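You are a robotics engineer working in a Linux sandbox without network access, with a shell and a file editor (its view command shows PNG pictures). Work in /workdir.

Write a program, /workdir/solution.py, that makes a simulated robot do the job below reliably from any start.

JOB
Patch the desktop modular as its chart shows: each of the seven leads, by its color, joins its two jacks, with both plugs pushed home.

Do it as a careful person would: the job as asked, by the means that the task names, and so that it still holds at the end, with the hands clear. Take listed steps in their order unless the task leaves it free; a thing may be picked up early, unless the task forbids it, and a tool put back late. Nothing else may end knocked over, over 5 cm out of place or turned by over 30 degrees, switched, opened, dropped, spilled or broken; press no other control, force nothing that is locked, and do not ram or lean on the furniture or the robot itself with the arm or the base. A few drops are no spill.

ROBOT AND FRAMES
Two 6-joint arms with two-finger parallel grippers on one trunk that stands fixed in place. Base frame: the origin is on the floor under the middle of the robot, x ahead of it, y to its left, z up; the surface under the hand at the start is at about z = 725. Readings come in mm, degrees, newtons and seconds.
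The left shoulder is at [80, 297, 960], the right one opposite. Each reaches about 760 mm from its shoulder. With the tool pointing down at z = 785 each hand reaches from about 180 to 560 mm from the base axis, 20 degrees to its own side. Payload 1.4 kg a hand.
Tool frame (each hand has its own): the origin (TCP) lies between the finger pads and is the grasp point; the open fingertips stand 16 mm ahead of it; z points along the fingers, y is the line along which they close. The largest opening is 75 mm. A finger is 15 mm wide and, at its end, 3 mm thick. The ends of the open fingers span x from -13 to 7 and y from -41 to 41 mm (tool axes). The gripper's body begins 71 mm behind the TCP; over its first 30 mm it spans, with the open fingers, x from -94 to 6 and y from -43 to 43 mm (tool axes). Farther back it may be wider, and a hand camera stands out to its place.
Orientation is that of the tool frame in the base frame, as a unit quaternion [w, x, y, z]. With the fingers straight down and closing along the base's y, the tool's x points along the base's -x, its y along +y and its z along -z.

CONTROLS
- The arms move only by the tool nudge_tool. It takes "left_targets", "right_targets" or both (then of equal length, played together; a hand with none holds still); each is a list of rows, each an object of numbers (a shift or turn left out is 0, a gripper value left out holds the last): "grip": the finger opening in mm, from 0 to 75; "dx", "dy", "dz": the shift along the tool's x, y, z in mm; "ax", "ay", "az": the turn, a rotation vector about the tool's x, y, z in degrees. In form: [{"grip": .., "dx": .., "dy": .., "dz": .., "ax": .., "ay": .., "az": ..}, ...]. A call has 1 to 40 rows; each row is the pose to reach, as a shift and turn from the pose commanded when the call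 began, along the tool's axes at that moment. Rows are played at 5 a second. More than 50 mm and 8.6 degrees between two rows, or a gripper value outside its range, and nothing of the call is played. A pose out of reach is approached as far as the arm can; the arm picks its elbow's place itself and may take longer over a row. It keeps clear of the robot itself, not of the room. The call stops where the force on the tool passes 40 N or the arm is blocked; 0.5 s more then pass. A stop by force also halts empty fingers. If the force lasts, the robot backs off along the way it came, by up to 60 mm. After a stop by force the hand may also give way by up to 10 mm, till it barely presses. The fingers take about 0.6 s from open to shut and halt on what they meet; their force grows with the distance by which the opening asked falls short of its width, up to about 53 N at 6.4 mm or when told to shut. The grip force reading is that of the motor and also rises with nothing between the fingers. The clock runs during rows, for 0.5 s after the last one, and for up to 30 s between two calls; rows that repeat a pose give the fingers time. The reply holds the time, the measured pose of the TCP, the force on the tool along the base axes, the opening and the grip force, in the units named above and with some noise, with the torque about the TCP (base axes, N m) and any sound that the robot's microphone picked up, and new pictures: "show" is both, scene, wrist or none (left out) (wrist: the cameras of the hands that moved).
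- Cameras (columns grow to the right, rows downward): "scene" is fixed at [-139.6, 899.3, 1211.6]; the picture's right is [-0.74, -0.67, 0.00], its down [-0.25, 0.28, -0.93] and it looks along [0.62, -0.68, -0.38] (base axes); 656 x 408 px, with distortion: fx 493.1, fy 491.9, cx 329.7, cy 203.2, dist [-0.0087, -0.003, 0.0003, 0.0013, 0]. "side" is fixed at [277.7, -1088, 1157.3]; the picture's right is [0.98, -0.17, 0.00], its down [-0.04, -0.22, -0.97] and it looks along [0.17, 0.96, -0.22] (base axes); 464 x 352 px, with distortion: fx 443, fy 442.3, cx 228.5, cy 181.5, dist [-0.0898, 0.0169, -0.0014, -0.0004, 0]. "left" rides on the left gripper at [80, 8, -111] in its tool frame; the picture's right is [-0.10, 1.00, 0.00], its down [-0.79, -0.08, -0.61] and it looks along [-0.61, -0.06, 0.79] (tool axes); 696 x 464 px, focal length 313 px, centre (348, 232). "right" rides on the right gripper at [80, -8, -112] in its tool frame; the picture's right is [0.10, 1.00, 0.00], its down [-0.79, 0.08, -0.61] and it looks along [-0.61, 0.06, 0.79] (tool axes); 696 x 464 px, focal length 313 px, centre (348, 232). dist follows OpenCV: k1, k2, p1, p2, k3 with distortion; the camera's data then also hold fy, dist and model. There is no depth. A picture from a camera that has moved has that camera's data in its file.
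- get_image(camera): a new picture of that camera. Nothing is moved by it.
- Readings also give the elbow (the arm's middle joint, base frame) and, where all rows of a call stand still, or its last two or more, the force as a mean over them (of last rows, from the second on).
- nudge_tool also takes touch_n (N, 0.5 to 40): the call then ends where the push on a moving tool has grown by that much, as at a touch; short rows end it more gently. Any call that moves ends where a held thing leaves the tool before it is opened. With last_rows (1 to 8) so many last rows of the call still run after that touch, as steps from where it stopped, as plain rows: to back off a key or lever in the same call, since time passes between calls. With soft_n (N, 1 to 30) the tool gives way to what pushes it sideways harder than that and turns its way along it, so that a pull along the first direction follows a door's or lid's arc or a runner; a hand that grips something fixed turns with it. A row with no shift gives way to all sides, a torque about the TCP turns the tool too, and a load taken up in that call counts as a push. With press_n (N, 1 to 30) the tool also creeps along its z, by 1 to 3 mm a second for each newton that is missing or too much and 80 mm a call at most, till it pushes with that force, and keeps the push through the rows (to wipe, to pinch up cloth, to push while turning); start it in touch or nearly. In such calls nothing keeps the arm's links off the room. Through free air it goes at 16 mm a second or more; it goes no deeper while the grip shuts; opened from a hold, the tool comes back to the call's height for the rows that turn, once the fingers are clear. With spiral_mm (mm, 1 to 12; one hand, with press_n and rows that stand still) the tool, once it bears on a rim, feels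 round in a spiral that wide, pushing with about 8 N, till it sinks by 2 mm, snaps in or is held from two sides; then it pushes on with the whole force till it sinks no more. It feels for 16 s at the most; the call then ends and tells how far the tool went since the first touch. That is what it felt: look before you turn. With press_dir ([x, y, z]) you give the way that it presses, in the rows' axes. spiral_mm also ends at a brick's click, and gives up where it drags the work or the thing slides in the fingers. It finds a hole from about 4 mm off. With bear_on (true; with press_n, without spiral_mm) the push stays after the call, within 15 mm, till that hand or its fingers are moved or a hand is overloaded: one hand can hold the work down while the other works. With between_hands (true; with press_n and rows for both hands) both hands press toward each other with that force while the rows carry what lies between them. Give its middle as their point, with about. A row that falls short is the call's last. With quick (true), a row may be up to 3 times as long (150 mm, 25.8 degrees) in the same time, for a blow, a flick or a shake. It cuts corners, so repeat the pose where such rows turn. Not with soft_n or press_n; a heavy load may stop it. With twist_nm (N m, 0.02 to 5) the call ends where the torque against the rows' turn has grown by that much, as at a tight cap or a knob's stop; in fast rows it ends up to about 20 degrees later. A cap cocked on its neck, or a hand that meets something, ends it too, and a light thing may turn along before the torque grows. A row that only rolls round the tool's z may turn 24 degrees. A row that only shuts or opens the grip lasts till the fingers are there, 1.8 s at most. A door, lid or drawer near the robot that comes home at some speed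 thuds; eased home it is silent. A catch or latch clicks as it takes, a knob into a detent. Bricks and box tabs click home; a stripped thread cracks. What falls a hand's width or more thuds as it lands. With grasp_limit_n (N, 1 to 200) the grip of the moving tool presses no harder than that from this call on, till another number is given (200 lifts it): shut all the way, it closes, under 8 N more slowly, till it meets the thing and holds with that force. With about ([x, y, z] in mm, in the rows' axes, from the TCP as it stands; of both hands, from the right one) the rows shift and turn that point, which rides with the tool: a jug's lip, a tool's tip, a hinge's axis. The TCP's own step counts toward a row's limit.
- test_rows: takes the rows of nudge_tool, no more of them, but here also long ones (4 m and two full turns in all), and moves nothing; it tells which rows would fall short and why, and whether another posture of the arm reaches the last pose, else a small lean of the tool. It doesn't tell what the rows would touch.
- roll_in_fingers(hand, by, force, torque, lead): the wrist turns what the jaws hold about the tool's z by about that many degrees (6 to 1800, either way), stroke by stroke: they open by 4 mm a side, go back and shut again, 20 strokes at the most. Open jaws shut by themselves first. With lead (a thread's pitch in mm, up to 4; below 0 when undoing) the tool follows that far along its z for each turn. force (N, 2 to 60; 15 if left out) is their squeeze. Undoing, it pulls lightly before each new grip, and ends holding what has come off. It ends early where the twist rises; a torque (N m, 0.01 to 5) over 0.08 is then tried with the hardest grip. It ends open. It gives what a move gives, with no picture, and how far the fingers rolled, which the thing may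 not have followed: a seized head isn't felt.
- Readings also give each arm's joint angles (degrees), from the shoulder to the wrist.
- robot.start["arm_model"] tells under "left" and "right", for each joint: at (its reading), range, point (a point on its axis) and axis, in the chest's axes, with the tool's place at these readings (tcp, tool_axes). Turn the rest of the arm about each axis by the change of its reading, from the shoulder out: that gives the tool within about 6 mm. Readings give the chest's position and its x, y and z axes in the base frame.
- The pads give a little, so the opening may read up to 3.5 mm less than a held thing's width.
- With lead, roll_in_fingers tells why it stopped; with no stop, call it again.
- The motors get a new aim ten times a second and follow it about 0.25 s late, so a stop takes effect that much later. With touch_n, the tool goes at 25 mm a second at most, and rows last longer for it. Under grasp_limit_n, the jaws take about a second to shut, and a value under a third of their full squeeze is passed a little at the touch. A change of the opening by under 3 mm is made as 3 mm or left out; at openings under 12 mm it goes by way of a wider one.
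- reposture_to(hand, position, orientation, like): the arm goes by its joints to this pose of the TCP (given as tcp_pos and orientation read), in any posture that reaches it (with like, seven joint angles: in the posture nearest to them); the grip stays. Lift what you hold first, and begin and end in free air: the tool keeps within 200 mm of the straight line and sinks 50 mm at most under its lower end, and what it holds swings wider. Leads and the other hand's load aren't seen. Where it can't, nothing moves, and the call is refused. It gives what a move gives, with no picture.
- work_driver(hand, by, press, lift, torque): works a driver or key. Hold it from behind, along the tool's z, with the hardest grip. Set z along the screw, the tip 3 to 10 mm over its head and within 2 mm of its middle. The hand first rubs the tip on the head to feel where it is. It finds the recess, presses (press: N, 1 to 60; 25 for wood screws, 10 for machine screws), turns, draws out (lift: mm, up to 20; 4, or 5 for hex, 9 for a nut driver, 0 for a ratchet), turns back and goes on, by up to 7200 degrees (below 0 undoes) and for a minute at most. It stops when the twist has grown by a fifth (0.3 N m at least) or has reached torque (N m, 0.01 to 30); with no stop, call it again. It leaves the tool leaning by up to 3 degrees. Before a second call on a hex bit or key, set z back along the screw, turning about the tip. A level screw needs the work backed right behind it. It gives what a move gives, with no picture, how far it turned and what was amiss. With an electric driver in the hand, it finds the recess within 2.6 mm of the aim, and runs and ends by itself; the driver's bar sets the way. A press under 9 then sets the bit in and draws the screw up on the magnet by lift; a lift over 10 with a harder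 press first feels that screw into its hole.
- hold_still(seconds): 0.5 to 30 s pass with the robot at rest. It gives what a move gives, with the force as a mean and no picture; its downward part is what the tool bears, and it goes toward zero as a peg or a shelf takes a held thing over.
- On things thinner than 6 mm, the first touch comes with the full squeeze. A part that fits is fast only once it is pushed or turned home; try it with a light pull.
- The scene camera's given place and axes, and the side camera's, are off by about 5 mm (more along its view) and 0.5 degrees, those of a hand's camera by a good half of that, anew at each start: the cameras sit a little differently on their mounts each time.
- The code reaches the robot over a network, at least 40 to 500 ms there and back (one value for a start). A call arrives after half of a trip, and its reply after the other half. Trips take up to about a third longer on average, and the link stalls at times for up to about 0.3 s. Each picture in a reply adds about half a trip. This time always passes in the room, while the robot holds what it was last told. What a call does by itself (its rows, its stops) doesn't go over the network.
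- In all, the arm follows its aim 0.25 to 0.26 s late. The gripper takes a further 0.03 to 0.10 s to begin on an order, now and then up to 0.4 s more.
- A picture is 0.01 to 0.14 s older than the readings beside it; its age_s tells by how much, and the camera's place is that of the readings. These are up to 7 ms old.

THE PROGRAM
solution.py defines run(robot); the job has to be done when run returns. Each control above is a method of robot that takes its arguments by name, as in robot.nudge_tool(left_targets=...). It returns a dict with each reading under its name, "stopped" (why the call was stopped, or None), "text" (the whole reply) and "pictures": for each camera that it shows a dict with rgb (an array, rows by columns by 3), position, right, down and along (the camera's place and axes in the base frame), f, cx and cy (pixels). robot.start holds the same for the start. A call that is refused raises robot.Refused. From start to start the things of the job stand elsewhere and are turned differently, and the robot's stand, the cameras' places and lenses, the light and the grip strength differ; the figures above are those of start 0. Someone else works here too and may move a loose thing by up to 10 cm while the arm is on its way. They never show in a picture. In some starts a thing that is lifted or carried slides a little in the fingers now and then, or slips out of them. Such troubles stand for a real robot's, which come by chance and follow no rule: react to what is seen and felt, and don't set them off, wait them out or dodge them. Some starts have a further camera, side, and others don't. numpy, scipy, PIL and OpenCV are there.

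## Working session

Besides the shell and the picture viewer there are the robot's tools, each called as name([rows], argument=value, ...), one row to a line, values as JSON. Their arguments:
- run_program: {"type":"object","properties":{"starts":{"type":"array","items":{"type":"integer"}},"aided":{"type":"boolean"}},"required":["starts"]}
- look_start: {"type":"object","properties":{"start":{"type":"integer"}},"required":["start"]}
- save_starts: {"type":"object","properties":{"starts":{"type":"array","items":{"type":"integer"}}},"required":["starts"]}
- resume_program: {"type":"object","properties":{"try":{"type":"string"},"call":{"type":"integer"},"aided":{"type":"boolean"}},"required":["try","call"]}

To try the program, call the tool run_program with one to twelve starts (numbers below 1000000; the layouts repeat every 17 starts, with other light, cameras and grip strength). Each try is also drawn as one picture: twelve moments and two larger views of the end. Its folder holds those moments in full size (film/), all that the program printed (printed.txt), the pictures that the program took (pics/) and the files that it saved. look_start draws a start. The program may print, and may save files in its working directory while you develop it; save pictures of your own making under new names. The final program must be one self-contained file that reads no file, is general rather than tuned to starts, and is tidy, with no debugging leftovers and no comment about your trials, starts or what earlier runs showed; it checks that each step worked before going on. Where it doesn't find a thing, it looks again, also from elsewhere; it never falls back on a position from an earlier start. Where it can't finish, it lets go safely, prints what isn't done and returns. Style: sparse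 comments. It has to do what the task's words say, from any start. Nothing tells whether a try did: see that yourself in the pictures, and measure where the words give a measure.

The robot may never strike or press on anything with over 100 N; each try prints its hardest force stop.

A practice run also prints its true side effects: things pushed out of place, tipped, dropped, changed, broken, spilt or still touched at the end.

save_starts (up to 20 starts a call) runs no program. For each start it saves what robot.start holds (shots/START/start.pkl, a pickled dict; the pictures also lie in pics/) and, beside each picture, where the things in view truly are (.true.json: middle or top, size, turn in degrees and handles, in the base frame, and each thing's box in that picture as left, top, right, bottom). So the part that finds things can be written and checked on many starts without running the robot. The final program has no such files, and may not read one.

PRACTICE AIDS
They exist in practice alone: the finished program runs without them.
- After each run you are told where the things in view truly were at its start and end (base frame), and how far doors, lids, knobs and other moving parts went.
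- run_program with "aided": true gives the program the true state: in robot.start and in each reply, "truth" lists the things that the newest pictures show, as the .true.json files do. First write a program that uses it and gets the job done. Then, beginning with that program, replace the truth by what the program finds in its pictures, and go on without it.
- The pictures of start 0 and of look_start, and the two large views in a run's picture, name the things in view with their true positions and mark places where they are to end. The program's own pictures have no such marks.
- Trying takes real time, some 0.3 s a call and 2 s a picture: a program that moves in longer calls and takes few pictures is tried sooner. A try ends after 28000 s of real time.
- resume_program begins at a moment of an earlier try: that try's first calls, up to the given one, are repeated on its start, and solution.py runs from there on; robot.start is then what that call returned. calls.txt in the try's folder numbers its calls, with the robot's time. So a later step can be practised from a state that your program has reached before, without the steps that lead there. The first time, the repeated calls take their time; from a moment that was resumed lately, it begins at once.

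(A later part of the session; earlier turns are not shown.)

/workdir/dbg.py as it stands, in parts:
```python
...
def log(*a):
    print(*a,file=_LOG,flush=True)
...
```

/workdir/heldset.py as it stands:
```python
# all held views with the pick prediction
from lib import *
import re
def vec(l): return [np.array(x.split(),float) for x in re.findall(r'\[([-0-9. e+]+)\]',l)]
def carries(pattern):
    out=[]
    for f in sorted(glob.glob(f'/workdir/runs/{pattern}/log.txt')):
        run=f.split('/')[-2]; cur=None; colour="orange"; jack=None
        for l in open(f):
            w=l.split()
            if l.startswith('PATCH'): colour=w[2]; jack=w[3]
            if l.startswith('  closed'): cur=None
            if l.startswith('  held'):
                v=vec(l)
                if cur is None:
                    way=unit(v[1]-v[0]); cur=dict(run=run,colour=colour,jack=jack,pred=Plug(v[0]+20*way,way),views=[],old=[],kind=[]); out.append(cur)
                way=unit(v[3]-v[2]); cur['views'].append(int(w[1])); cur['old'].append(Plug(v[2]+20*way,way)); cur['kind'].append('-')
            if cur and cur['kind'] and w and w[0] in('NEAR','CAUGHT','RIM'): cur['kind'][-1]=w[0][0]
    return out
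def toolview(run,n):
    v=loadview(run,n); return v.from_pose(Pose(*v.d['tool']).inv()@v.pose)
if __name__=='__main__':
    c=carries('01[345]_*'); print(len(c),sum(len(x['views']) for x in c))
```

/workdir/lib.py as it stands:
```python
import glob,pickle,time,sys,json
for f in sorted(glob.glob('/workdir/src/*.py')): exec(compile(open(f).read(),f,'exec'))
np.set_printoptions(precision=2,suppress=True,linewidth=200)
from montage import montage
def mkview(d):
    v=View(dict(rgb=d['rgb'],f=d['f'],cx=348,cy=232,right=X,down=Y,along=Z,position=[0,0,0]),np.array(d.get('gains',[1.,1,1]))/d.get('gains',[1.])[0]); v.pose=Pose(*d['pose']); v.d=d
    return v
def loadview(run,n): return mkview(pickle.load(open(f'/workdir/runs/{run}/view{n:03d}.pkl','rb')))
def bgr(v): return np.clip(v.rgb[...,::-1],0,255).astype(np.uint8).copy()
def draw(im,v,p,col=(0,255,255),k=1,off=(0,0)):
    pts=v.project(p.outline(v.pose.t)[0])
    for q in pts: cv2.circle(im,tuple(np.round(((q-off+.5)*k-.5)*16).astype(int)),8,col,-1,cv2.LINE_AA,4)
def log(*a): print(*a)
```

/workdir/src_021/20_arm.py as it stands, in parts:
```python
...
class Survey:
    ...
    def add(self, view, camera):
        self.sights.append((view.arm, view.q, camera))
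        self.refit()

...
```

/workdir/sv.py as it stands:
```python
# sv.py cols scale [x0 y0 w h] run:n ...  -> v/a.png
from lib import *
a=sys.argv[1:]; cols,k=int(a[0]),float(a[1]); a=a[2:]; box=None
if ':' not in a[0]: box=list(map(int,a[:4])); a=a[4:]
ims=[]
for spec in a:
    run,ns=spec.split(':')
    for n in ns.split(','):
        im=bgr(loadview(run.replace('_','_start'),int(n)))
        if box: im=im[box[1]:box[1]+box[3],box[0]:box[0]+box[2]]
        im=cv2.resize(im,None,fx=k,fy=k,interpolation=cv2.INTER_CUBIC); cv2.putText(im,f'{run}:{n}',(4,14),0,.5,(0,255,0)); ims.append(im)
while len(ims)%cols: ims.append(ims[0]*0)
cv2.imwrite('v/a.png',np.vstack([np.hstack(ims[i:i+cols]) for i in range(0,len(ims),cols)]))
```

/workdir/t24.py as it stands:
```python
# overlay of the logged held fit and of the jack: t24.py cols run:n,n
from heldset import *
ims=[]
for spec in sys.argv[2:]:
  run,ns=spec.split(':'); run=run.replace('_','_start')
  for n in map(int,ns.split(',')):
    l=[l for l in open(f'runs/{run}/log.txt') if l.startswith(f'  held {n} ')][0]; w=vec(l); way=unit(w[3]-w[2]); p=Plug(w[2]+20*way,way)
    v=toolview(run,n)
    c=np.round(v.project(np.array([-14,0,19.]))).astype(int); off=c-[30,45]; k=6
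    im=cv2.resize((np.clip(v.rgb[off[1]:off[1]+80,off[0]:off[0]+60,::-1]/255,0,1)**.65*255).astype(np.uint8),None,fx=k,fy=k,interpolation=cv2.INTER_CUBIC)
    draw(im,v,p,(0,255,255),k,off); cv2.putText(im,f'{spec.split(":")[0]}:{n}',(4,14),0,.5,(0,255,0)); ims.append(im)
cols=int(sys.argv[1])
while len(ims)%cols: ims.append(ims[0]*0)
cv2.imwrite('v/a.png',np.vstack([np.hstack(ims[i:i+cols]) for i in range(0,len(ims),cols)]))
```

```bash
cd /workdir; python3 sm.py 022 | cut -c1-330
```

```text
== 022_start212
REVIEW {1: [2.6], 6: [1.6, 1.2]} of 14
14 plain
== 022_start213
305 red j0 l (-109,404,-40 0°): h33 w12.3 STOP(left) in p !! the red plug has slipped in the fingers
392 red j0 l (31,233,-15 -5°): RELAY !! the red plug is not where it was seen
452 red j0 l (-110,440,-36 49°): h63 w12.4 x x x x x x !! the red plug did not go into its jack
702 red j0 l (-104,444,-35 55°): h82 w0.0 !! the fingers missed the red plug
825 purple j16 r (-78,-237,-44 -48°): h91 w12.6 x x x in p c22 x x !! the purple plug did not go into its jack
1004 purple j16 r (-81,-238,-40 -53°): h101 w12.8 in p c19 x x x x in p c9 !! the purple plug did not go into its jack
1222 purple j16 r (-81,-238,-41 -55°): h112 w12.6 x x x in p c26 x in p c19 !! the purple plug did not go into its jack
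1514 yellow j13 r (-77,-342,-37 1°) r-12: RELAY h132 w12.4
1566 yellow j13 l (-81,-82,-48 31°) r-12: h135 w12.3 in p c14 g?139 g29.2 R!0.0 g?141 g?142 g?143 g?144 !! the yellow plug has come out of its jack
1674 yellow j13 l (-33,-7,-48 5°) r-12: h147 w0.0 !! the fingers missed the yellow plug
1714 yellow j13 l (-109,-336,-39 -77°) r-12: h150 w12.6 x x x x x x !! the yellow plug did not go into its jack
1897 yellow j13 l (-112,-337,-36 -76°) r-12: h160 w12.6 x x x x x x !! the yellow plug did not go into its jack
2066 green j12 l (-96,257,-44 0°): h169 w12.3 in p c16 g13.6 R S10 g1.2 REACH !! no loose blue plug was found REACH REACH !! no loose blue plug was found REACH REACH !! no loose blue plug was found REACH REACH !! no loose blue plug was found REACH
2902 red j0 l (27,227,-11 1°): !! no arm reaches the red plug
2950 red j0 l (36,231,-16 1°): !! no arm reaches the red plug
2997 red j0 l (-163,362,-40 86°): h306 w12.3 x x x x x x !! the red plug did not go into its jack
3272 red j0 l (-166,364,-31 79°): h326 w12.6 x x x in p c17 g12.5 R S12 g1.4
3451 red j11 l (-31,205,-45 19°) r24: h336 w3.8 NOPANEL STOP(force) STOP(force) STOP(force) STOP(force) STOP(force) STOP(force) STOP(force) STOP(force) NOPANEL STOP(force) STOP(force) x !! the red plug has slipped in the fingers REACH !! no loose blue plug was found REACH REACH !! no loose blue plug was found REACH REACH !! no l
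REVIEW {0: [], 1: [], 2: [], 5: [], 6: [], 9: [], 12: [], 13: [], 14: [], 16: [], 17: []} of 11 NOPANEL g?399 NOPANEL g?400 NOPANEL g?401 NOPANEL g?402 NOPANEL g?403 NOPANEL g?404 NOPANEL g?405 NOPANEL g?406 NOPANEL g?407 NOPANEL g?408 NOPANEL g?409 NOPANEL g?410 NOPANEL g?411 NOPANEL g?412 NOPANEL g?413 NOPANEL g?414 NOPANEL g?
9 plain
== 022_start214
730 purple j16 l (-66,-191,-36 -29°): h82 w12.5 in p c20 x x in p c19 x x !! the purple plug did not go into its jack
REVIEW {} of 14
14 plain
== 022_start215
706 purple j5 r (-128,-206,-40 1°): h75 w12.5 x x x in p c16 g13.6 R S10 g-0.1
1087 yellow j13 l (-143,-357,-34 0°) r-12: RELAY h108 w12.2
REVIEW {} of 14
13 plain
== 022_start216
934 white j17 r (-93,-320,-39 -49°): h96 w12.5 NOPANEL in p c19 g12.5 R S12 g0.5
REVIEW {} of 14
13 plain
== 022_start217
REVIEW {5: [1.8, 2.1], 13: [1.8, 1.7], 16: [1.8]} of 14
14 plain
== 022_start218
1018 white j17 r (-79,-273,-34 -42°): h96 w12.5 in p NOPANEL c14 g13.0 R S10 g0.7
REVIEW {} of 14
13 plain
== 022_start219
1130 white j17 r (-61,-280,-34 -35°): h96 w12.2 x in p NOPANEL c15 g14.5 R S10 g1.1
REVIEW {} of 14
13 plain
== 022_start220
REVIEW {} of 14
14 plain
```

View /workdir/runs/022_start213/film.png

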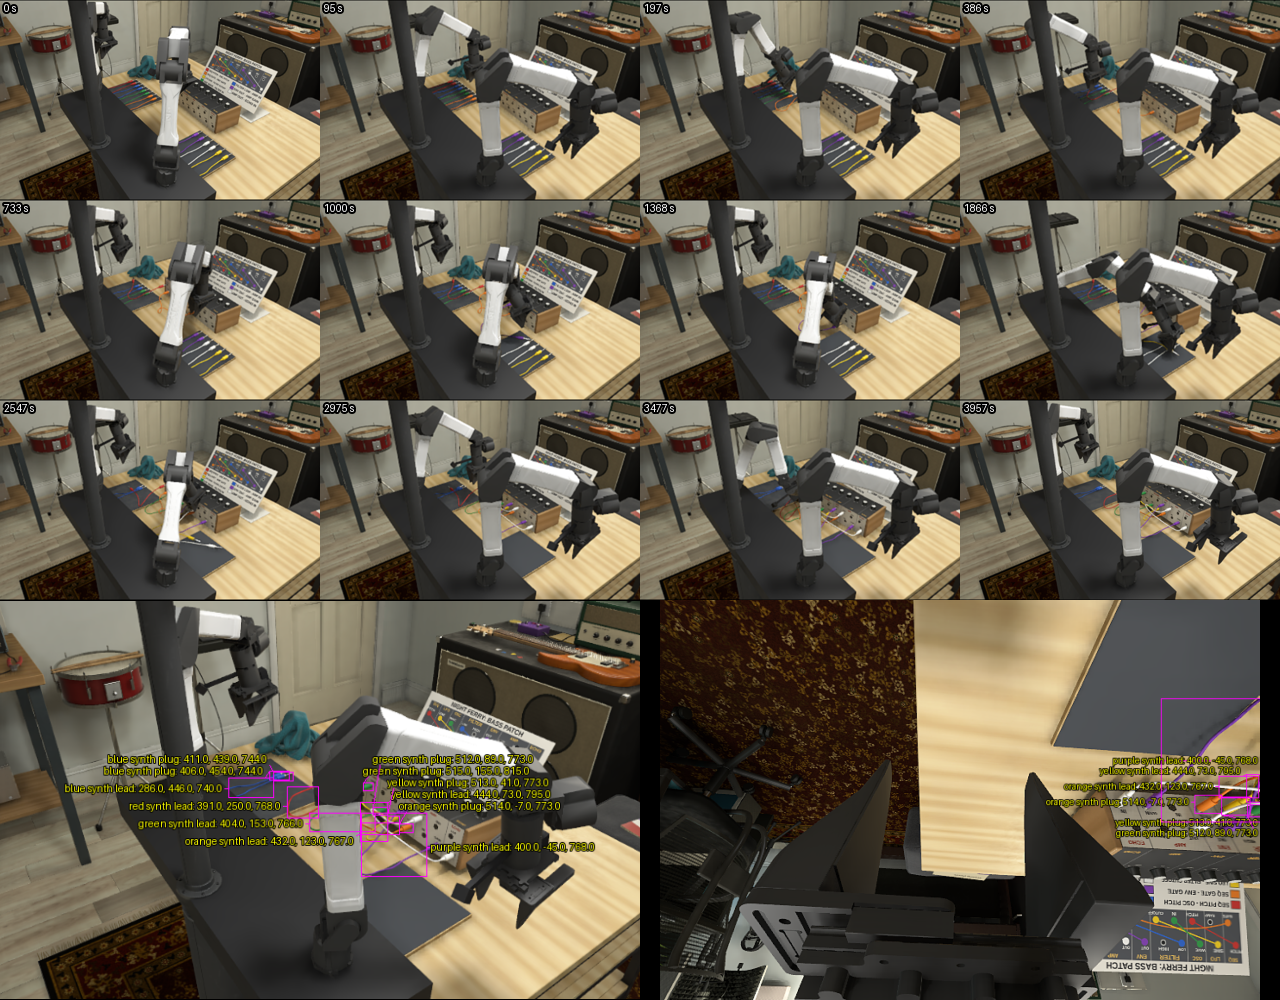

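```bash
cd /workdir && grep -E "^calibrated" runs/022_start213/log.txt; sed -n '/PATCH 305/,/PATCH 452/p' runs/022_start213/log.txt | grep -v cand | cut -c1-260
```

```text
calibrated left 7 True [507.74 102.88 778.57] -2.848239844626668 [-0.   -0.19  0.59 -2.95  0.33  2.57] [ 3.66 -2.39 -3.55]
calibrated right 13 True [506.46 101.26 778.87] -3.287451764213578 [-1.25 -0.15  0.68 -1.48 -0.56  1.9 ] [ 0.18 -0.26  2.2 ]
PATCH 305 red 0 left [-109.42  403.7   -39.59] 0 [20, 20, -57, -59] roll 0
 hover 33 red [-112.13  405.36  -34.61] yaw 0.6 pitch -1.8 moved [-2.61  1.81  4.98] ease 46.7116945276954
  above [-1.89 -1.95 -6.96] [-3.7 -3.   1.4]
  down [ 4.99  3.3  -0.32] [0.4 0.  2.6]
  closed 12.3 [ 4.7   2.7  -0.34] [ 0.5 -0.3  2.4]
  fit [-1.4  0.5 -3.7] 14.3
  held 34 12.3 pred [-4.13  0.   14.67] [-44.91   0.    43.61] seen [-2.36  0.   18.07] [-43.83   0.    46.  ]
  local True [-1.9   1.15 -2.61]
   creep -22 [-20.43  -0.82   0.77] [-3.5  0.7  0.1]
   creep -18 [-19.21   2.36  -0.41] [-4.4  0.7 -0.1]
   creep -14 [-14.15   0.74  -0.03] [-2.   0.3  0.6]
   creep -10.5 [-13.26   0.41  -1.75] [-3.6  0.8  1.4]
   creep -7.5 [-7.04  0.06  0.07] [-4.   0.5  1. ]
  fit [-1.   1.3 -3.7] 15.0
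  held 35 12.3 pred [-4.13  0.   14.67] [-44.91   0.    43.61] seen [-2.98  0.   18.52] [-44.24   0.    46.75]
  local True [-1.42 -0.18 -2.21]
  NEAR [-7.04  0.06  0.07] [-6.47  0.71  0.13]
   creep -5 [-5.7  -0.65 -0.47] [-2.8  0.3  0.1]
   creep -2.5 [-4.58 -0.79 -1.46] [-4.8  1.1  0.4]
   creep 0 [-1.94 -0.85 -0.27] [-3.8  0.5 -0.2]
  TOUCH [-1.94 -0.85 -0.27]
   press 3 [ 2.64 -0.48  2.53] [-3.6  0.2  0.8]
   !! 343.8 left [451.8 308.8 810.5] [-0.4 -0.8  3.2] ['stopped in row 7 (left hand): the held thing left the tool; the commanded pose is now the measured one']
   press 4 [5.03 3.49 1.36] [-0.4 -0.8  3.2]
  ENTER True [5.03 3.49 1.36]
   home 5 0 False [6.31 1.39 2.33] [-10.1  -0.3   4.6] [-0.63  0.39  1.05]
   home 5 0 False [6.31 1.01 2.32] [-9.6  0.6  5.4] [-0.66  0.39  0.8 ]
   home 8 2 True [47.97 -1.88 32.79] [-1.5  0.3  0.7] [-0.44 -8.39 -0.82]
  HOME False 0 8 [47.74 -1.49 32.68] [-0.6  0.3  0.1]
TROUBLE the red plug has slipped in the fingers
PATCH 392 red 0 left [ 30.9  232.93 -14.89] -5 [-19, -21, -57, -59] roll 0
 relay left 35.0 33 -14.999999999999998 -2.786961797610818
 place [366.46 232.03 730.87] [-147.27  122.53  -48.  ] 1.0261460094790802
TROUBLE the red plug is not where it was seen
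PATCH 452 red 0 left [-109.78  439.93  -36.26] 49 [20, 20, -57, -59] roll 0
```

```bash
cd /workdir && python3 sv.py 2 1 022_213:33,34,35,36
```

```text
(no output)
```

View /workdir/v/a.png

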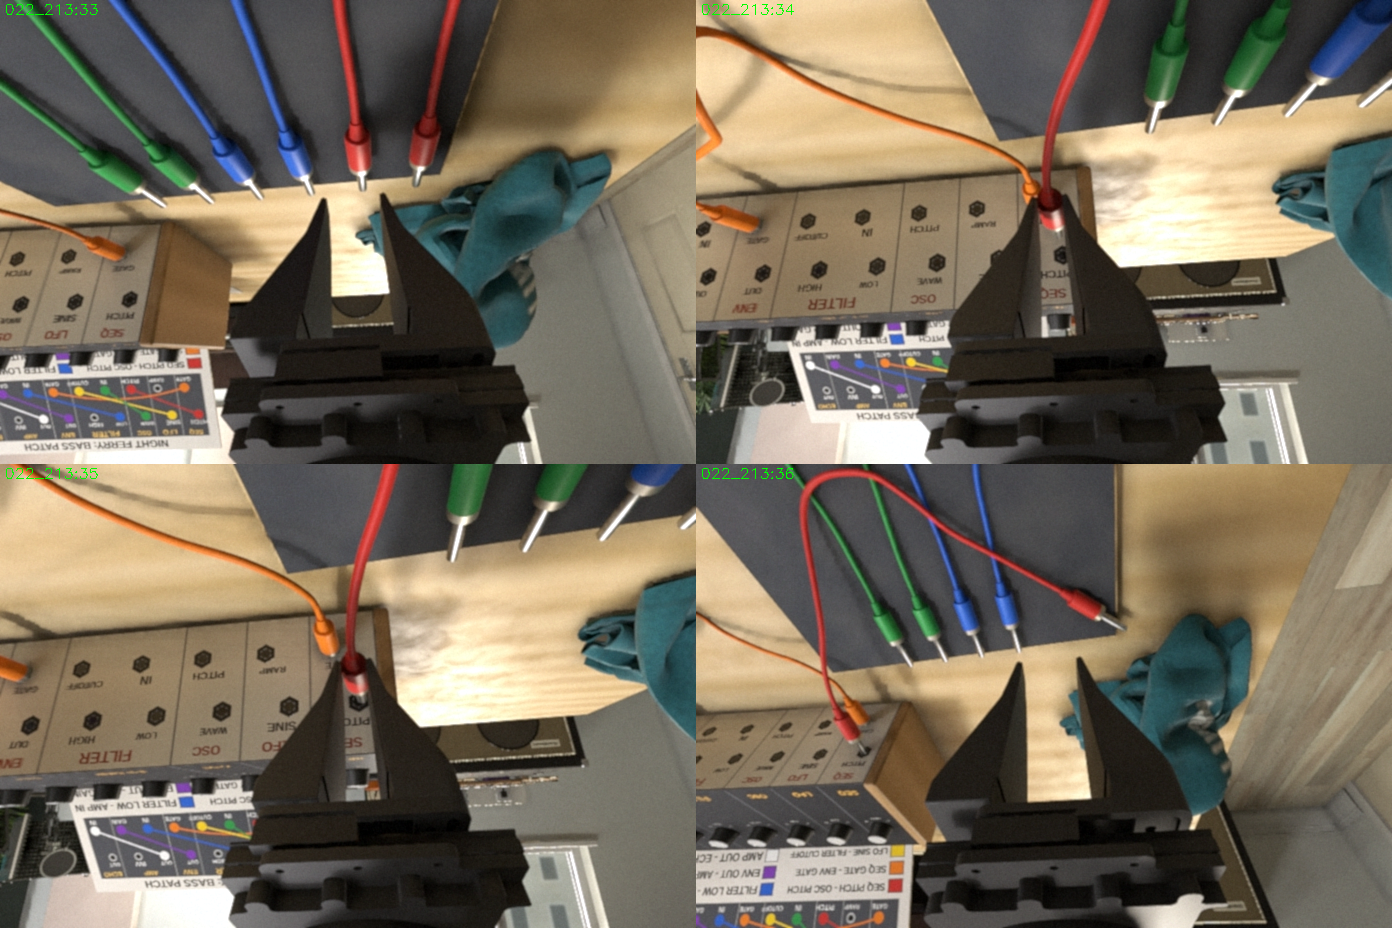

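```bash
cd /workdir && cat > st.py <<'E'
import sys,re,glob,numpy as np
np.set_printoptions(precision=1,suppress=True,linewidth=200)
def vec(l): return [np.array(x.split(),float) for x in re.findall(r'\[([-0-9. e+]+)\]',l)]
def picks(pat):
  R=[]
  for f in sorted(glob.glob(f'/workdir/runs/{pat}*/log.txt')):
    cur=None
    for l in open(f):
        w=l.split()
        if l.startswith('PATCH'): cur=dict(run=f.split('/')[-2].replace('start',''),colour=w[2],jack=int(w[3]),side=w[4],fits=[],enter=[],near=[],held=[],ein=[],caught=[]); R.append(cur)
        if cur is None: continue
        if l.startswith(' hover'): cur['z']=vec(l)[0][2]; cur['h']=w[1]; cur['pitch']=float(w[w.index('pitch')+1])
        if l.startswith('  closed'): cur['err']=vec(l)[0]; cur['w']=float(w[1])
        if l.startswith('  fit'): cur['fits'].append(np.r_[vec(l)[0],float(w[-1])])
        if l.startswith('  held'): cur['held'].append(int(w[1]))
        if l.startswith('  ENTER'): cur['enter'].append(w[1]=='True'); cur['ein'].append(vec(l)[0])
        if l.startswith('  CAUGHT'): cur['caught'].append(vec(l)[1])
  return [r for r in R if r['enter']]
if __name__=='__main__':
  R=picks(sys.argv[1]); print(len(R),'first-try',np.mean([r['enter'][0] for r in R]))
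  for run in sorted({r['run'] for r in R}):
    for side in ('left','right'):
        S=[r for r in R if r['run']==run and r['side']==side]
        if not S: continue
        F=np.array([r['fits'][1] for r in S]); E=np.array([r['err'] for r in S]); C=np.array([r['caught'][-1] for r in S if r['caught']]).reshape(-1,3)
        print(run,side[0],len(S),'fit',np.median(F,0),'sd',F.std(0)[:3],'minlift',F[:,2].min(),'z',np.median([r['z'] for r in S]).round(1),'err',np.median(E,0),'caught',np.median(C,0)[1:] if len(C) else '', 'miss',sum(not r['enter'][0] for r in S))
E
python3 st.py '02[12]'
```

```text
246 first-try 0.943089430894309
021_204 l 12 fit [-0.8  0.5 -0.9 18.5] sd [0.6 0.5 0.4] minlift -1.3 z -34.1 err [0.5 0.1 0.6] caught [0.2 0.2] miss 0
021_204 r 2 fit [ 0.2 -0.5 -1.2 14.6] sd [0.2 0.3 0.2] minlift -1.4 z -36.2 err [ 0.1 -0.8 -0.8] caught [0. 0.] miss 1
021_205 l 11 fit [-0.8  0.8 -1.4 19.3] sd [0.7 0.3 0.6] minlift -3.0 z -33.5 err [0.9 0.5 0.5] caught [-0.   0.2] miss 0
021_205 r 3 fit [-0.9  0.9  0.6 14. ] sd [1.  0.2 0.6] minlift -0.6 z -36.3 err [ 1.4  0.9 -0. ] caught [-0.1 -1.5] miss 0
021_206 l 11 fit [-1.5  0.9 -1.2 18.3] sd [1.  0.4 0.7] minlift -2.6 z -34.6 err [ 0.6 -0.   0.1] caught [0.  0.2] miss 0
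021_206 r 3 fit [-0.5  0.  -2.3 16. ] sd [0.3 0.5 0.2] minlift -2.3 z -34.7 err [-0.4 -0.8 -0. ] caught [-0.   0.3] miss 0
021_207 l 14 fit [-1.1  0.7 -1.3 18.8] sd [0.7 0.4 0.5] minlift -2.4 z -32.7 err [0.2 0.1 0. ] caught [-0.1  0.1] miss 0
021_208 l 13 fit [-1.6  0.7 -1.  17.7] sd [1.  0.5 0.6] minlift -1.7 z -34.0 err [-0.2  0.3  0.6] caught [0.  0.2] miss 0
021_208 r 1 fit [-0.2 -0.3 -1.5 16.9] sd [0. 0. 0.] minlift -1.5 z -36.7 err [ 0.5 -0.3 -0.7] caught [-0.2 -0.2] miss 0
021_209 l 9 fit [-1.3  0.2 -1.4 17.9] sd [0.6 0.5 0.5] minlift -2.3 z -36.3 err [1.  0.2 0.5] caught [0.1 0.1] miss 0
021_209 r 5 fit [-0.9 -0.1 -1.2 19.8] sd [0.5 0.2 0.1] minlift -1.5 z -35.9 err [ 1.1 -0.1  0.8] caught [-0.2  0. ] miss 0
021_210 l 13 fit [-0.8  0.7 -1.4 18.4] sd [0.9 0.5 0.5] minlift -2.1 z -35.6 err [-0.2  0.2  0.7] caught [-0.   0.2] miss 1
021_210 r 1 fit [-0.3  0.4 -0.6 11.4] sd [0. 0. 0.] minlift -0.6 z -35.3 err [-0.1 -0.   1.1] caught [-0.3  0.2] miss 1
021_211 l 9 fit [-1.  -0.3 -0.2 19.3] sd [0.5 0.5 0.6] minlift -1.4 z -36.2 err [-0.4 -0.1 -0.1] caught [ 0.2 -0. ] miss 0
021_211 r 5 fit [-0.6 -0.3 -1.7 16.7] sd [0.9 0.4 0.3] minlift -2.2 z -36.6 err [ 0.3 -0.2  0.8] caught [-0.1  0.3] miss 1
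022_212 l 14 fit [-1.1  0.8 -1.6 18.5] sd [1.  0.4 0.4] minlift -2.3 z -33.0 err [1.4 0.1 1.7] caught [0.  0.1] miss 0
022_213 l 14 fit [ 0.1  0.4 -1.4 15. ] sd [2.  0.5 1.4] minlift -3.7 z -35.0 err [ 0.6  1.  -0.3] caught [0. 0.] miss 6
022_213 r 7 fit [-0.4  0.3 -0.1 12.1] sd [0.7 0.3 0.5] minlift -1.2 z -36.4 err [-0.   1.3 -1.3] caught [-0.1 -0.9] miss 2
022_214 l 13 fit [-0.2  0.7 -1.1 17.7] sd [1.2 0.5 0.7] minlift -2.0 z -36.2 err [ 0.5 -0.1  0.6] caught [-0.1 -0. ] miss 0
022_214 r 2 fit [-0.7 -0.2 -1.2 13.2] sd [0.3 0.  0.8] minlift -2.1 z -35.7 err [-0.3 -1.2  0.4] caught [-0.1 -0.5] miss 0
022_215 l 10 fit [-1.5  0.4 -1.6 18.8] sd [0.5 0.5 0.5] minlift -2.3 z -35.0 err [ 0.3 -0.2  0.1] caught [-0.   0.5] miss 0
022_215 r 4 fit [-0.8 -0.1 -1.9 15.3] sd [0.5 0.6 0.4] minlift -2.4 z -35.0 err [-0.1 -0.2  1.3] caught [-0.3 -0.5] miss 1
022_216 l 12 fit [-0.6  0.7 -0.9 18.1] sd [0.5 0.6 0.8] minlift -2.5 z -33.3 err [-0.  -0.   0.1] caught [-0.   0.1] miss 0
022_216 r 2 fit [-0.1 -0.4 -1.5 15.2] sd [0.1 0.1 0.2] minlift -1.7 z -37.8 err [ 0.2 -0.2  0.1] caught [ 0.1 -0.6] miss 0
022_217 l 11 fit [-0.7  0.7 -0.3 17.8] sd [0.6 0.5 0.4] minlift -0.7 z -34.0 err [-0.5 -0.1  0.1] caught [0. 0.] miss 0
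022_217 r 3 fit [-0.5 -0.1 -1.5 16.8] sd [1.3 0.2 0.4] minlift -1.7 z -35.9 err [ 0.5 -0.1  1.2] caught [-0.1 -0.1] miss 0
022_218 l 11 fit [-1.1  0.9 -2.  17.4] sd [0.9 0.4 0.5] minlift -2.7 z -35.8 err [0.7 0.3 0.3] caught [-0.2  0. ] miss 0
022_218 r 3 fit [-0.7  0.4 -1.6 16. ] sd [0.2 0.2 0.1] minlift -1.6 z -34.3 err [-1.1 -1.6 -0.2] caught [-0.1  0.1] miss 0
022_219 l 11 fit [-0.9  0.4 -1.4 19.8] sd [0.8 0.7 0.9] minlift -3.3 z -33.5 err [ 0.1 -0.7  0.7] caught [-0.   0.1] miss 0
022_219 r 3 fit [-0.7  0.4 -1.5 15.6] sd [0.1 0.4 0.5] minlift -1.5 z -35.6 err [-0.7  0.2  0.9] caught [-0.1 -0.1] miss 1
022_220 l 9 fit [-1.2  0.1 -0.9 17.1] sd [0.7 0.6 0.7] minlift -2.4 z -36.3 err [ 1.4 -0.1  0. ] caught [ 0.1 -0.1] miss 0
022_220 r 5 fit [-0.5  0.  -1.2 15. ] sd [0.8 0.4 0.4] minlift -1.5 z -35.4 err [0.  0.3 0.2] caught [ 0.  -0.3] miss 0
```

```bash
cd /workdir && f() { sed -n "/PATCH $2 /,/TROUBLE/p" runs/$1/log.txt | grep -E "PATCH|hover|closed|fit|NEAR|press|ENTER|CAUGHT|HOME" | cut -c1-130 | head -$3; }; f 022_start213 452 30; f 022_start213 825 42; f 022_start214 730 44
```

```text
PATCH 452 red 0 left [-109.78  439.93  -36.26] 49 [20, 20, -57, -59] roll 0
 hover 63 red [-112.81  443.38  -34.37] yaw 50.2 pitch -6.1 moved [-2.83  3.63  1.89] ease 51.03759546287927
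  closed 12.4 [ 0.7   0.38 -0.26] [-2.8 -3.4  0.8]
  fit [-2.6  1.1  0.8] 9.2
  fit [ 0.   0.5 -0.8] 10.6
  NEAR [-8.86 -7.54 -2.05] [ -9.33 -12.65  -5.55]
   press 3 [ -8.06 -11.76  -4.47] [-7.7 -0.9  1.8]
  ENTER False [ -8.06 -11.76  -4.47]
  fit [-8.5  1.7  1.1] 10.6
  NEAR [-13.05  -8.86  -6.04] [-11.86  -9.34   3.79]
   press 3 [ -7.63 -14.1   -4.08] [-7.4 -0.2  1.3]
  ENTER False [ -7.63 -14.1   -4.08]
  fit [-0.2  0.7 -1. ] 9.7
  NEAR [-25.02  -3.1   -8.54] [-28.01  -1.01 -16.11]
   press 3 [-2.11 -9.25  0.18] [-7.6 -1.3  3.6]
  ENTER False [-2.11 -9.25  0.18]
  fit [-7.1  1.8  0.9] 10.7
  NEAR [-9.71 -6.29 -2.92] [-7.78 -9.75  4.67]
   press 3 [ -3.11 -12.65   0.29] [-7.4 -0.5  3.8]
  ENTER False [ -3.11 -12.65   0.29]
  fit [ 0.1  0.6 -1. ] 9.0
  NEAR [-18.8   -4.75  -5.24] [-20.93  -3.52 -11.46]
   press 3 [ -9.08 -12.37  -5.12] [-7.1 -0.2  4. ]
  ENTER False [ -9.08 -12.37  -5.12]
  fit [-5.6  1.5  0.4] 10.9
  NEAR [-12.04  -6.    -4.05] [-10.02  -8.88   1.75]
   press 3 [ -8.42 -11.45  -7.72] [-5.  -0.8  0.4]
  ENTER False [ -8.42 -11.45  -7.72]
PATCH 825 purple 16 right [ -77.78 -237.19  -44.04] -48 [20, 20, 20, 20] roll 0
 hover 91 purple [ -73.38 -245.8   -42.08] yaw -47.5 pitch 0.8 moved [ 3.89 -8.84  1.96] ease 33.659861309293305
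  closed 12.6 [-0.01  2.26 -4.91] [-3.  -0.8 11.9]
  fit [ 0.  -0.2 -0. ] 11.3
  fit [-0.1  0.4  0.1] 10.6
  NEAR [-6.76 -1.33  0.44] [-6.21 -0.84  0.24]
   press 3 [11.22 -5.78  1.86] [-6.9 -3.2  2.6]
  ENTER False [11.22 -5.78  1.86]
  fit [ 3.7 -0.4 -0.3] 11.2
  NEAR [-7.12 -0.56 -0.82] [-7.56 -0.58 -4.82]
   press 3 [10.54 -5.7   3.7 ] [-5.5 -1.8  1.7]
  ENTER False [10.54 -5.7   3.7 ]
  fit [-0.3 -0.1 -0. ] 11.9
  NEAR [-3.4  -3.    0.86] [-2.57 -2.29  3.64]
   press 3 [10.54 -7.34  0.31] [-4.9 -1.   3.1]
  ENTER False [10.54 -7.34  0.31]
  fit [ 4.4 -0.2 -0.6] 11.0
  NEAR [-6.03 -1.83 -1.28] [-5.86 -1.23 -5.99]
   press 3 [10.94 -1.48  3.39] [-7.4 -3.8  2.5]
  ENTER True [10.94 -1.48  3.39]
  HOME False 16 8 [21.84 -0.88 -6.98] [-3.4  0.2  2.5]
  fit [ 3.9 -0.9 -0.6] 11.9
  CAUGHT [21.84 -0.88 -6.98] [21.72 -0.19 -7.45] [-0.26  0.07]
  fit [0.9 0.1 1.1] 12.6
  NEAR [-6.75 -0.81 -0.2 ] [-4.37 -1.34  4.02]
   press 3 [11.2  -6.94 -0.82] [-5.1 -1.8 -0.4]
  ENTER False [11.2  -6.94 -0.82]
  fit [ 3.3 -0.4  0.9] 12.3
  NEAR [-3.05  2.22  2.86] [-3.4   2.9   0.48]
   press 3 [10.31 -6.97 -0.71] [-6.5 -3.7  1.9]
  ENTER False [10.31 -6.97 -0.71]
PATCH 730 purple 16 left [ -65.93 -190.58  -35.96] -29 [20, 20, 20, 20] roll 0
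 hover 82 purple [ -58.22 -196.93  -40.31] yaw -27.5 pitch 1.0 moved [ 7.16 -6.97 -4.35] ease 27.49524682627009
  closed 12.5 [ 0.82  3.41 -6.  ] [-5.   6.2 10.5]
  fit [ 0.6 -0.1 -0.6] 6.3
  fit [ 1.  -0.   0.7] 7.1
  NEAR [-7.28 -1.41 -0.1 ] [-7.8  -0.82  1.45]
   press 3 [5.97 0.09 3.8 ] [-3.8  1.9  1.3]
  ENTER True [5.97 0.09 3.8 ]
  HOME False 16 8 [20.41 -0.58 -5.87] [-0.5  1.2 -1.3]
  fit [ 2.2 -0.4 -0.2] 7.7
  CAUGHT [20.41 -0.58 -5.87] [20.29 -0.19 -7.34] [-0.83 -0.79]
  fit [ 3.9 -0.7  0.6] 9.3
  NEAR [-8.45  0.21 -0.99] [-9.02 -0.36 -0.53]
   press 3 [ 5.83 -0.72  5.05] [-3.1  2.5  0.7]
  ENTER False [ 5.83 -0.72  5.05]
  fit [ 1.2 -0.3  0.3] 7.2
  NEAR [-5.62  0.39  1.14] [-5.07  0.49  3.76]
   press 3 [ 8.04 -0.8   5.37] [-3.7  2.8  1.4]
  ENTER False [ 8.04 -0.8   5.37]
  fit [ 3.7 -0.4  0.8] 9.3
  NEAR [-8.71 -0.56 -1.11] [-9.27 -0.48 -2.33]
   press 3 [5.1  0.77 4.14] [-2.6  2.4  1. ]
  ENTER True [5.1  0.77 4.14]
  HOME False 16 8 [18.97 -1.16 -7.42] [ 0.6 -0.1 -0.2]
  fit [ 6.2 -1.2  0.4] 9.5
  CAUGHT [18.97 -1.16 -7.42] [18.91 -0.21 -9.15] [-1.03 -2.47]
  fit [ 0.2 -0.4  0.9] 8.1
  NEAR [-8.97 -0.42 -0.79] [-8.47 -0.95  5.36]
   press 3 [ 8.08 -0.34  6.41] [-4.1  2.8  1.1]
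  ENTER False [ 8.08 -0.34  6.41]
  fit [ 3.8 -0.1  0.6] 8.5
  NEAR [-9.49  1.21 -0.02] [-9.48  1.89 -2.82]
   press 3 [7.67 1.15 4.92] [-3.6  2.1  1.2]
  ENTER False [7.67 1.15 4.92]
```

```bash
cd /workdir && python3 t24.py 5 022_213:64,65,66,92,93,151,152 022_214:83,84,85
```

```text
(no output)
```

View /workdir/v/a.png

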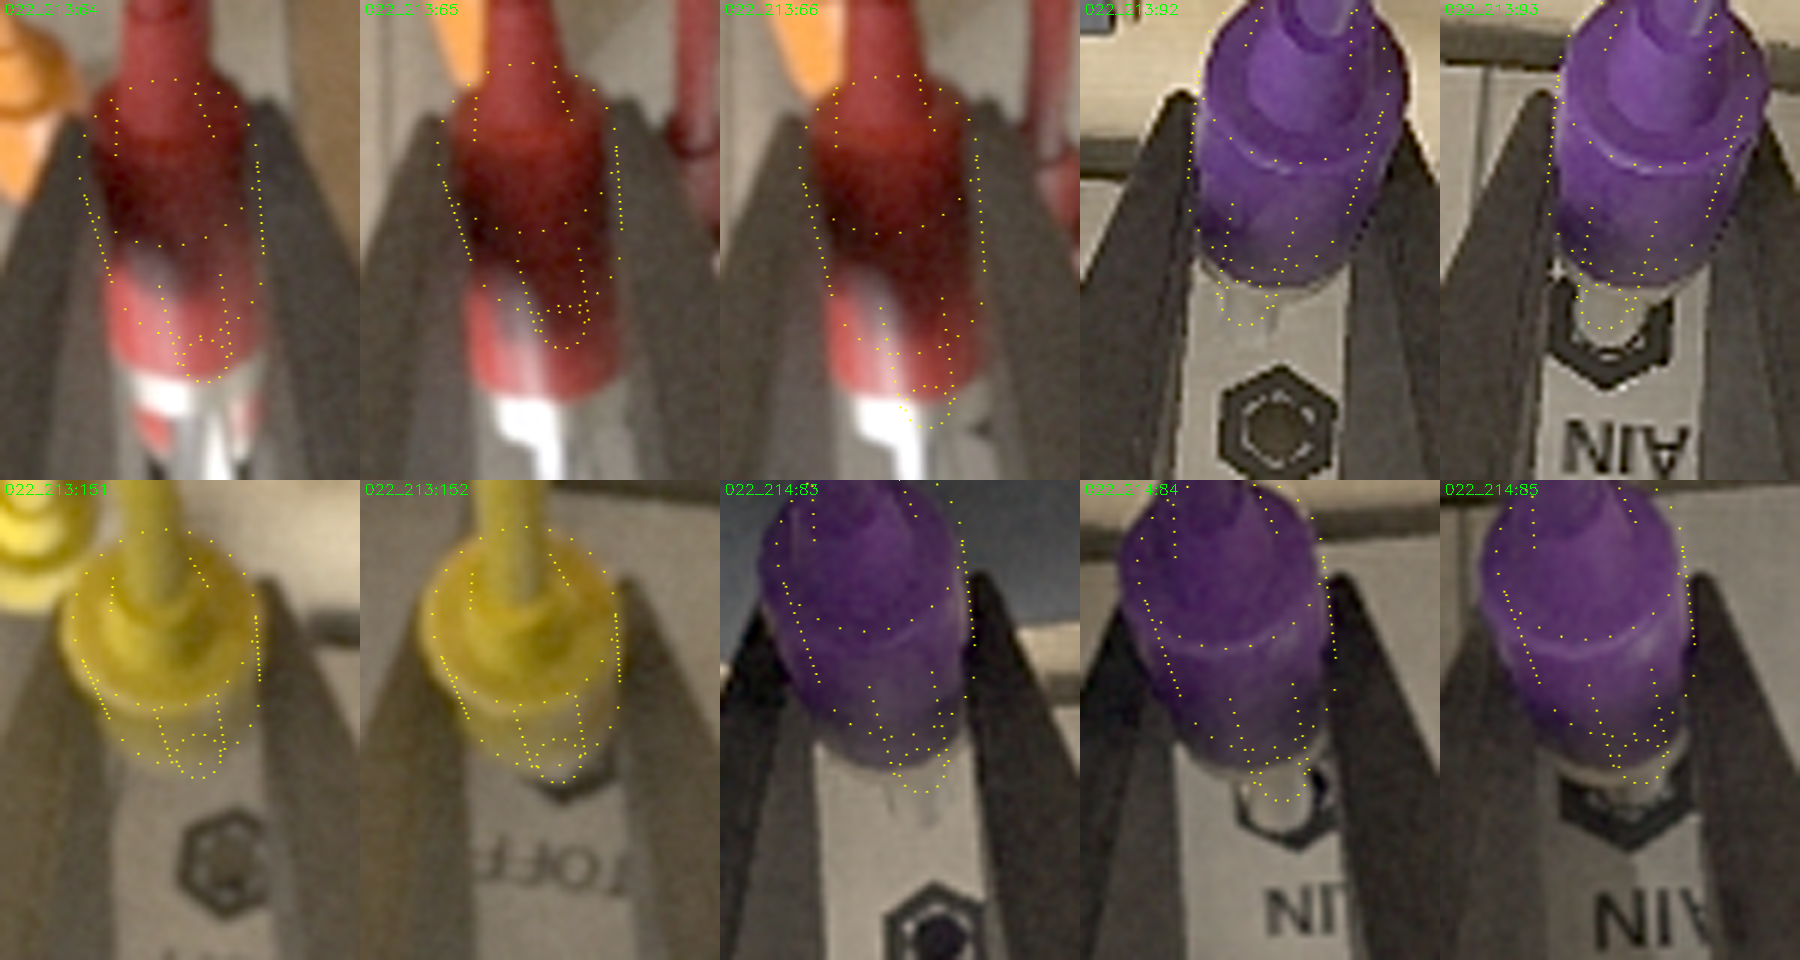

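```bash
cd /workdir && python3 - <<'E'
from st import *
R=picks('02[12]')
for c in ('red','orange','green','blue','purple','white','yellow'):
  for first in (True,False):
    seen=set(); S=[]
    for r in R:
        if r['colour']!=c: continue
        if (r['run'] not in seen)==first: S.append(r)
        seen.add(r['run'])
    z=np.array([r['z'] for r in S]); F=np.array([r['fits'][1] for r in S]); E=np.array([r['err'] for r in S]); p=np.array([r['pitch'] for r in S])
    print(c,first,len(S),'z',np.percentile(z,[5,25,50,75,95]),'pitch',np.percentile(p,[5,50,95]),'lift',np.percentile(F[:,2],[10,50,90]),'fitpitch',np.percentile(F[:,0],[10,50,90]),'errz',E[:,2].min(),'miss',sum(not r['enter'][0] for r in S))
for r in R:
    if not r['enter'][0] and '213' not in r['run']: print(r['run'],r['colour'],r['side'],r['jack'],r['h'],r['z'],r['err'],r['fits'][1],r['ein'][0],r['enter'])
E
python3 sv.py 3 3 280 90 150 130 022_213:91 022_214:82 021_208:103,105 022_213:82,147
```

```text
red True 17 z [-36.6 -35.5 -34.4 -33.3 -31.9] pitch [-3.6 -1.   0.2] lift [-1.8 -1.   0. ] fitpitch [-2.6 -1.  -0.3] errz -0.86 miss 0
red False 20 z [-36.5 -34.9 -33.8 -32.6 -31.2] pitch [-6.5 -2.1 -0.6] lift [-2.2 -1.2 -0.5] fitpitch [-1.6 -1.   0.2] errz -13.99 miss 4
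orange True 17 z [-36.4 -36.3 -35.3 -34.5 -33.9] pitch [-1.5 -0.4  0. ] lift [-2.2 -1.4 -0.4] fitpitch [-1.1 -0.6 -0.1] errz -0.89 miss 0
orange False 17 z [-36.2 -35.6 -34.9 -34.  -32.9] pitch [-2.9 -1.3  0.1] lift [-2.7 -1.7 -0.9] fitpitch [-1.9 -1.1 -0.3] errz -0.77 miss 1
green True 17 z [-37.8 -37.  -36.3 -35.5 -34.5] pitch [-3.5 -1.5  0.6] lift [-1.3 -1.  -0.2] fitpitch [-2.2 -0.9  0.2] errz -0.46 miss 0
green False 17 z [-36.7 -36.2 -35.2 -34.6 -34. ] pitch [-3.2 -1.3  0.7] lift [-1.7 -1.  -0.1] fitpitch [-2.4 -1.1 -0.3] errz -1.23 miss 0
blue True 16 z [-37.5 -36.8 -35.5 -34.9 -33.4] pitch [-3.4 -1.8 -0.1] lift [-1.4 -0.9 -0. ] fitpitch [-2.8 -1.5 -0.6] errz -0.72 miss 0
blue False 16 z [-36.6 -36.  -34.9 -33.8 -32.7] pitch [-2.6 -1.5  0.8] lift [-1.6 -0.9 -0.1] fitpitch [-2.1 -1.3 -0.1] errz -1.12 miss 0
purple True 17 z [-35.6 -34.7 -33.5 -32.  -31. ] pitch [-4.3 -2.8  0. ] lift [-2.3 -1.5 -0.6] fitpitch [-3.2 -1.9 -0.4] errz -1.32 miss 1
purple False 21 z [-41.  -36.9 -35.9 -34.7 -32.7] pitch [-3.  -0.4  1.8] lift [-1.8 -1.   0.5] fitpitch [-1.5 -0.6  0.4] errz -6.0 miss 3
white True 17 z [-36.8 -36.  -34.7 -32.7 -30.3] pitch [-1.4 -0.6  0.2] lift [-2.2 -1.6 -0.6] fitpitch [-1.  -0.5 -0.1] errz -1.4 miss 0
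white False 17 z [-36.9 -36.3 -35.6 -35.1 -33.1] pitch [-0.8 -0.2  0.9] lift [-2.1 -1.5 -0.5] fitpitch [-0.9 -0.4  0.2] errz -0.79 miss 2
yellow True 17 z [-39.3 -32.2 -31.1 -29.4 -28.3] pitch [-2.6 -0.6  0.8] lift [-2.2 -1.3 -0.3] fitpitch [-1.7 -0.4 -0.1] errz -1.58 miss 1
yellow False 20 z [-34.2 -31.8 -31.  -30.2 -29.6] pitch [-2.8  0.2  0.9] lift [-2.4 -1.6 -0.2] fitpitch [-1.2 -0.6  0.6] errz -2.23 miss 2
021_204 purple right 16 82 -35.92 [ 1.3 -0.4 -0.9] [ 0.1 -0.2 -1.4 16. ] [  0.3  -6.5 -15.7] [False, True]
021_210 orange left 9 26 -35.57 [-1.9  0.7 -0.8] [-1.8  0.7 -2.  20.2] [-2.7 -2.1 -5.6] [False, True]
021_210 white right 17 97 -35.26 [-0.1 -0.   1.1] [-0.3  0.4 -0.6 11.4] [ 5.5 -0.8 -5.5] [False, True]
021_211 yellow right 13 103 -37.09 [-1.6  0.4 -1.6] [ 0.1  0.2 -1.3 19.5] [ 4.5 -2.6 -8.5] [False, False, False, True]
022_215 purple right 5 75 -35.29 [-1.7 -1.5 -0.2] [-1.  -0.  -2.  14.5] [ 6.7 -1.2 -5.7] [False, False, False, True]
022_219 white right 17 96 -35.6 [1.4 1.1 1.2] [-0.7  0.4 -1.5 15.6] [-0.6 -1.5 -7.5] [False, True]
```

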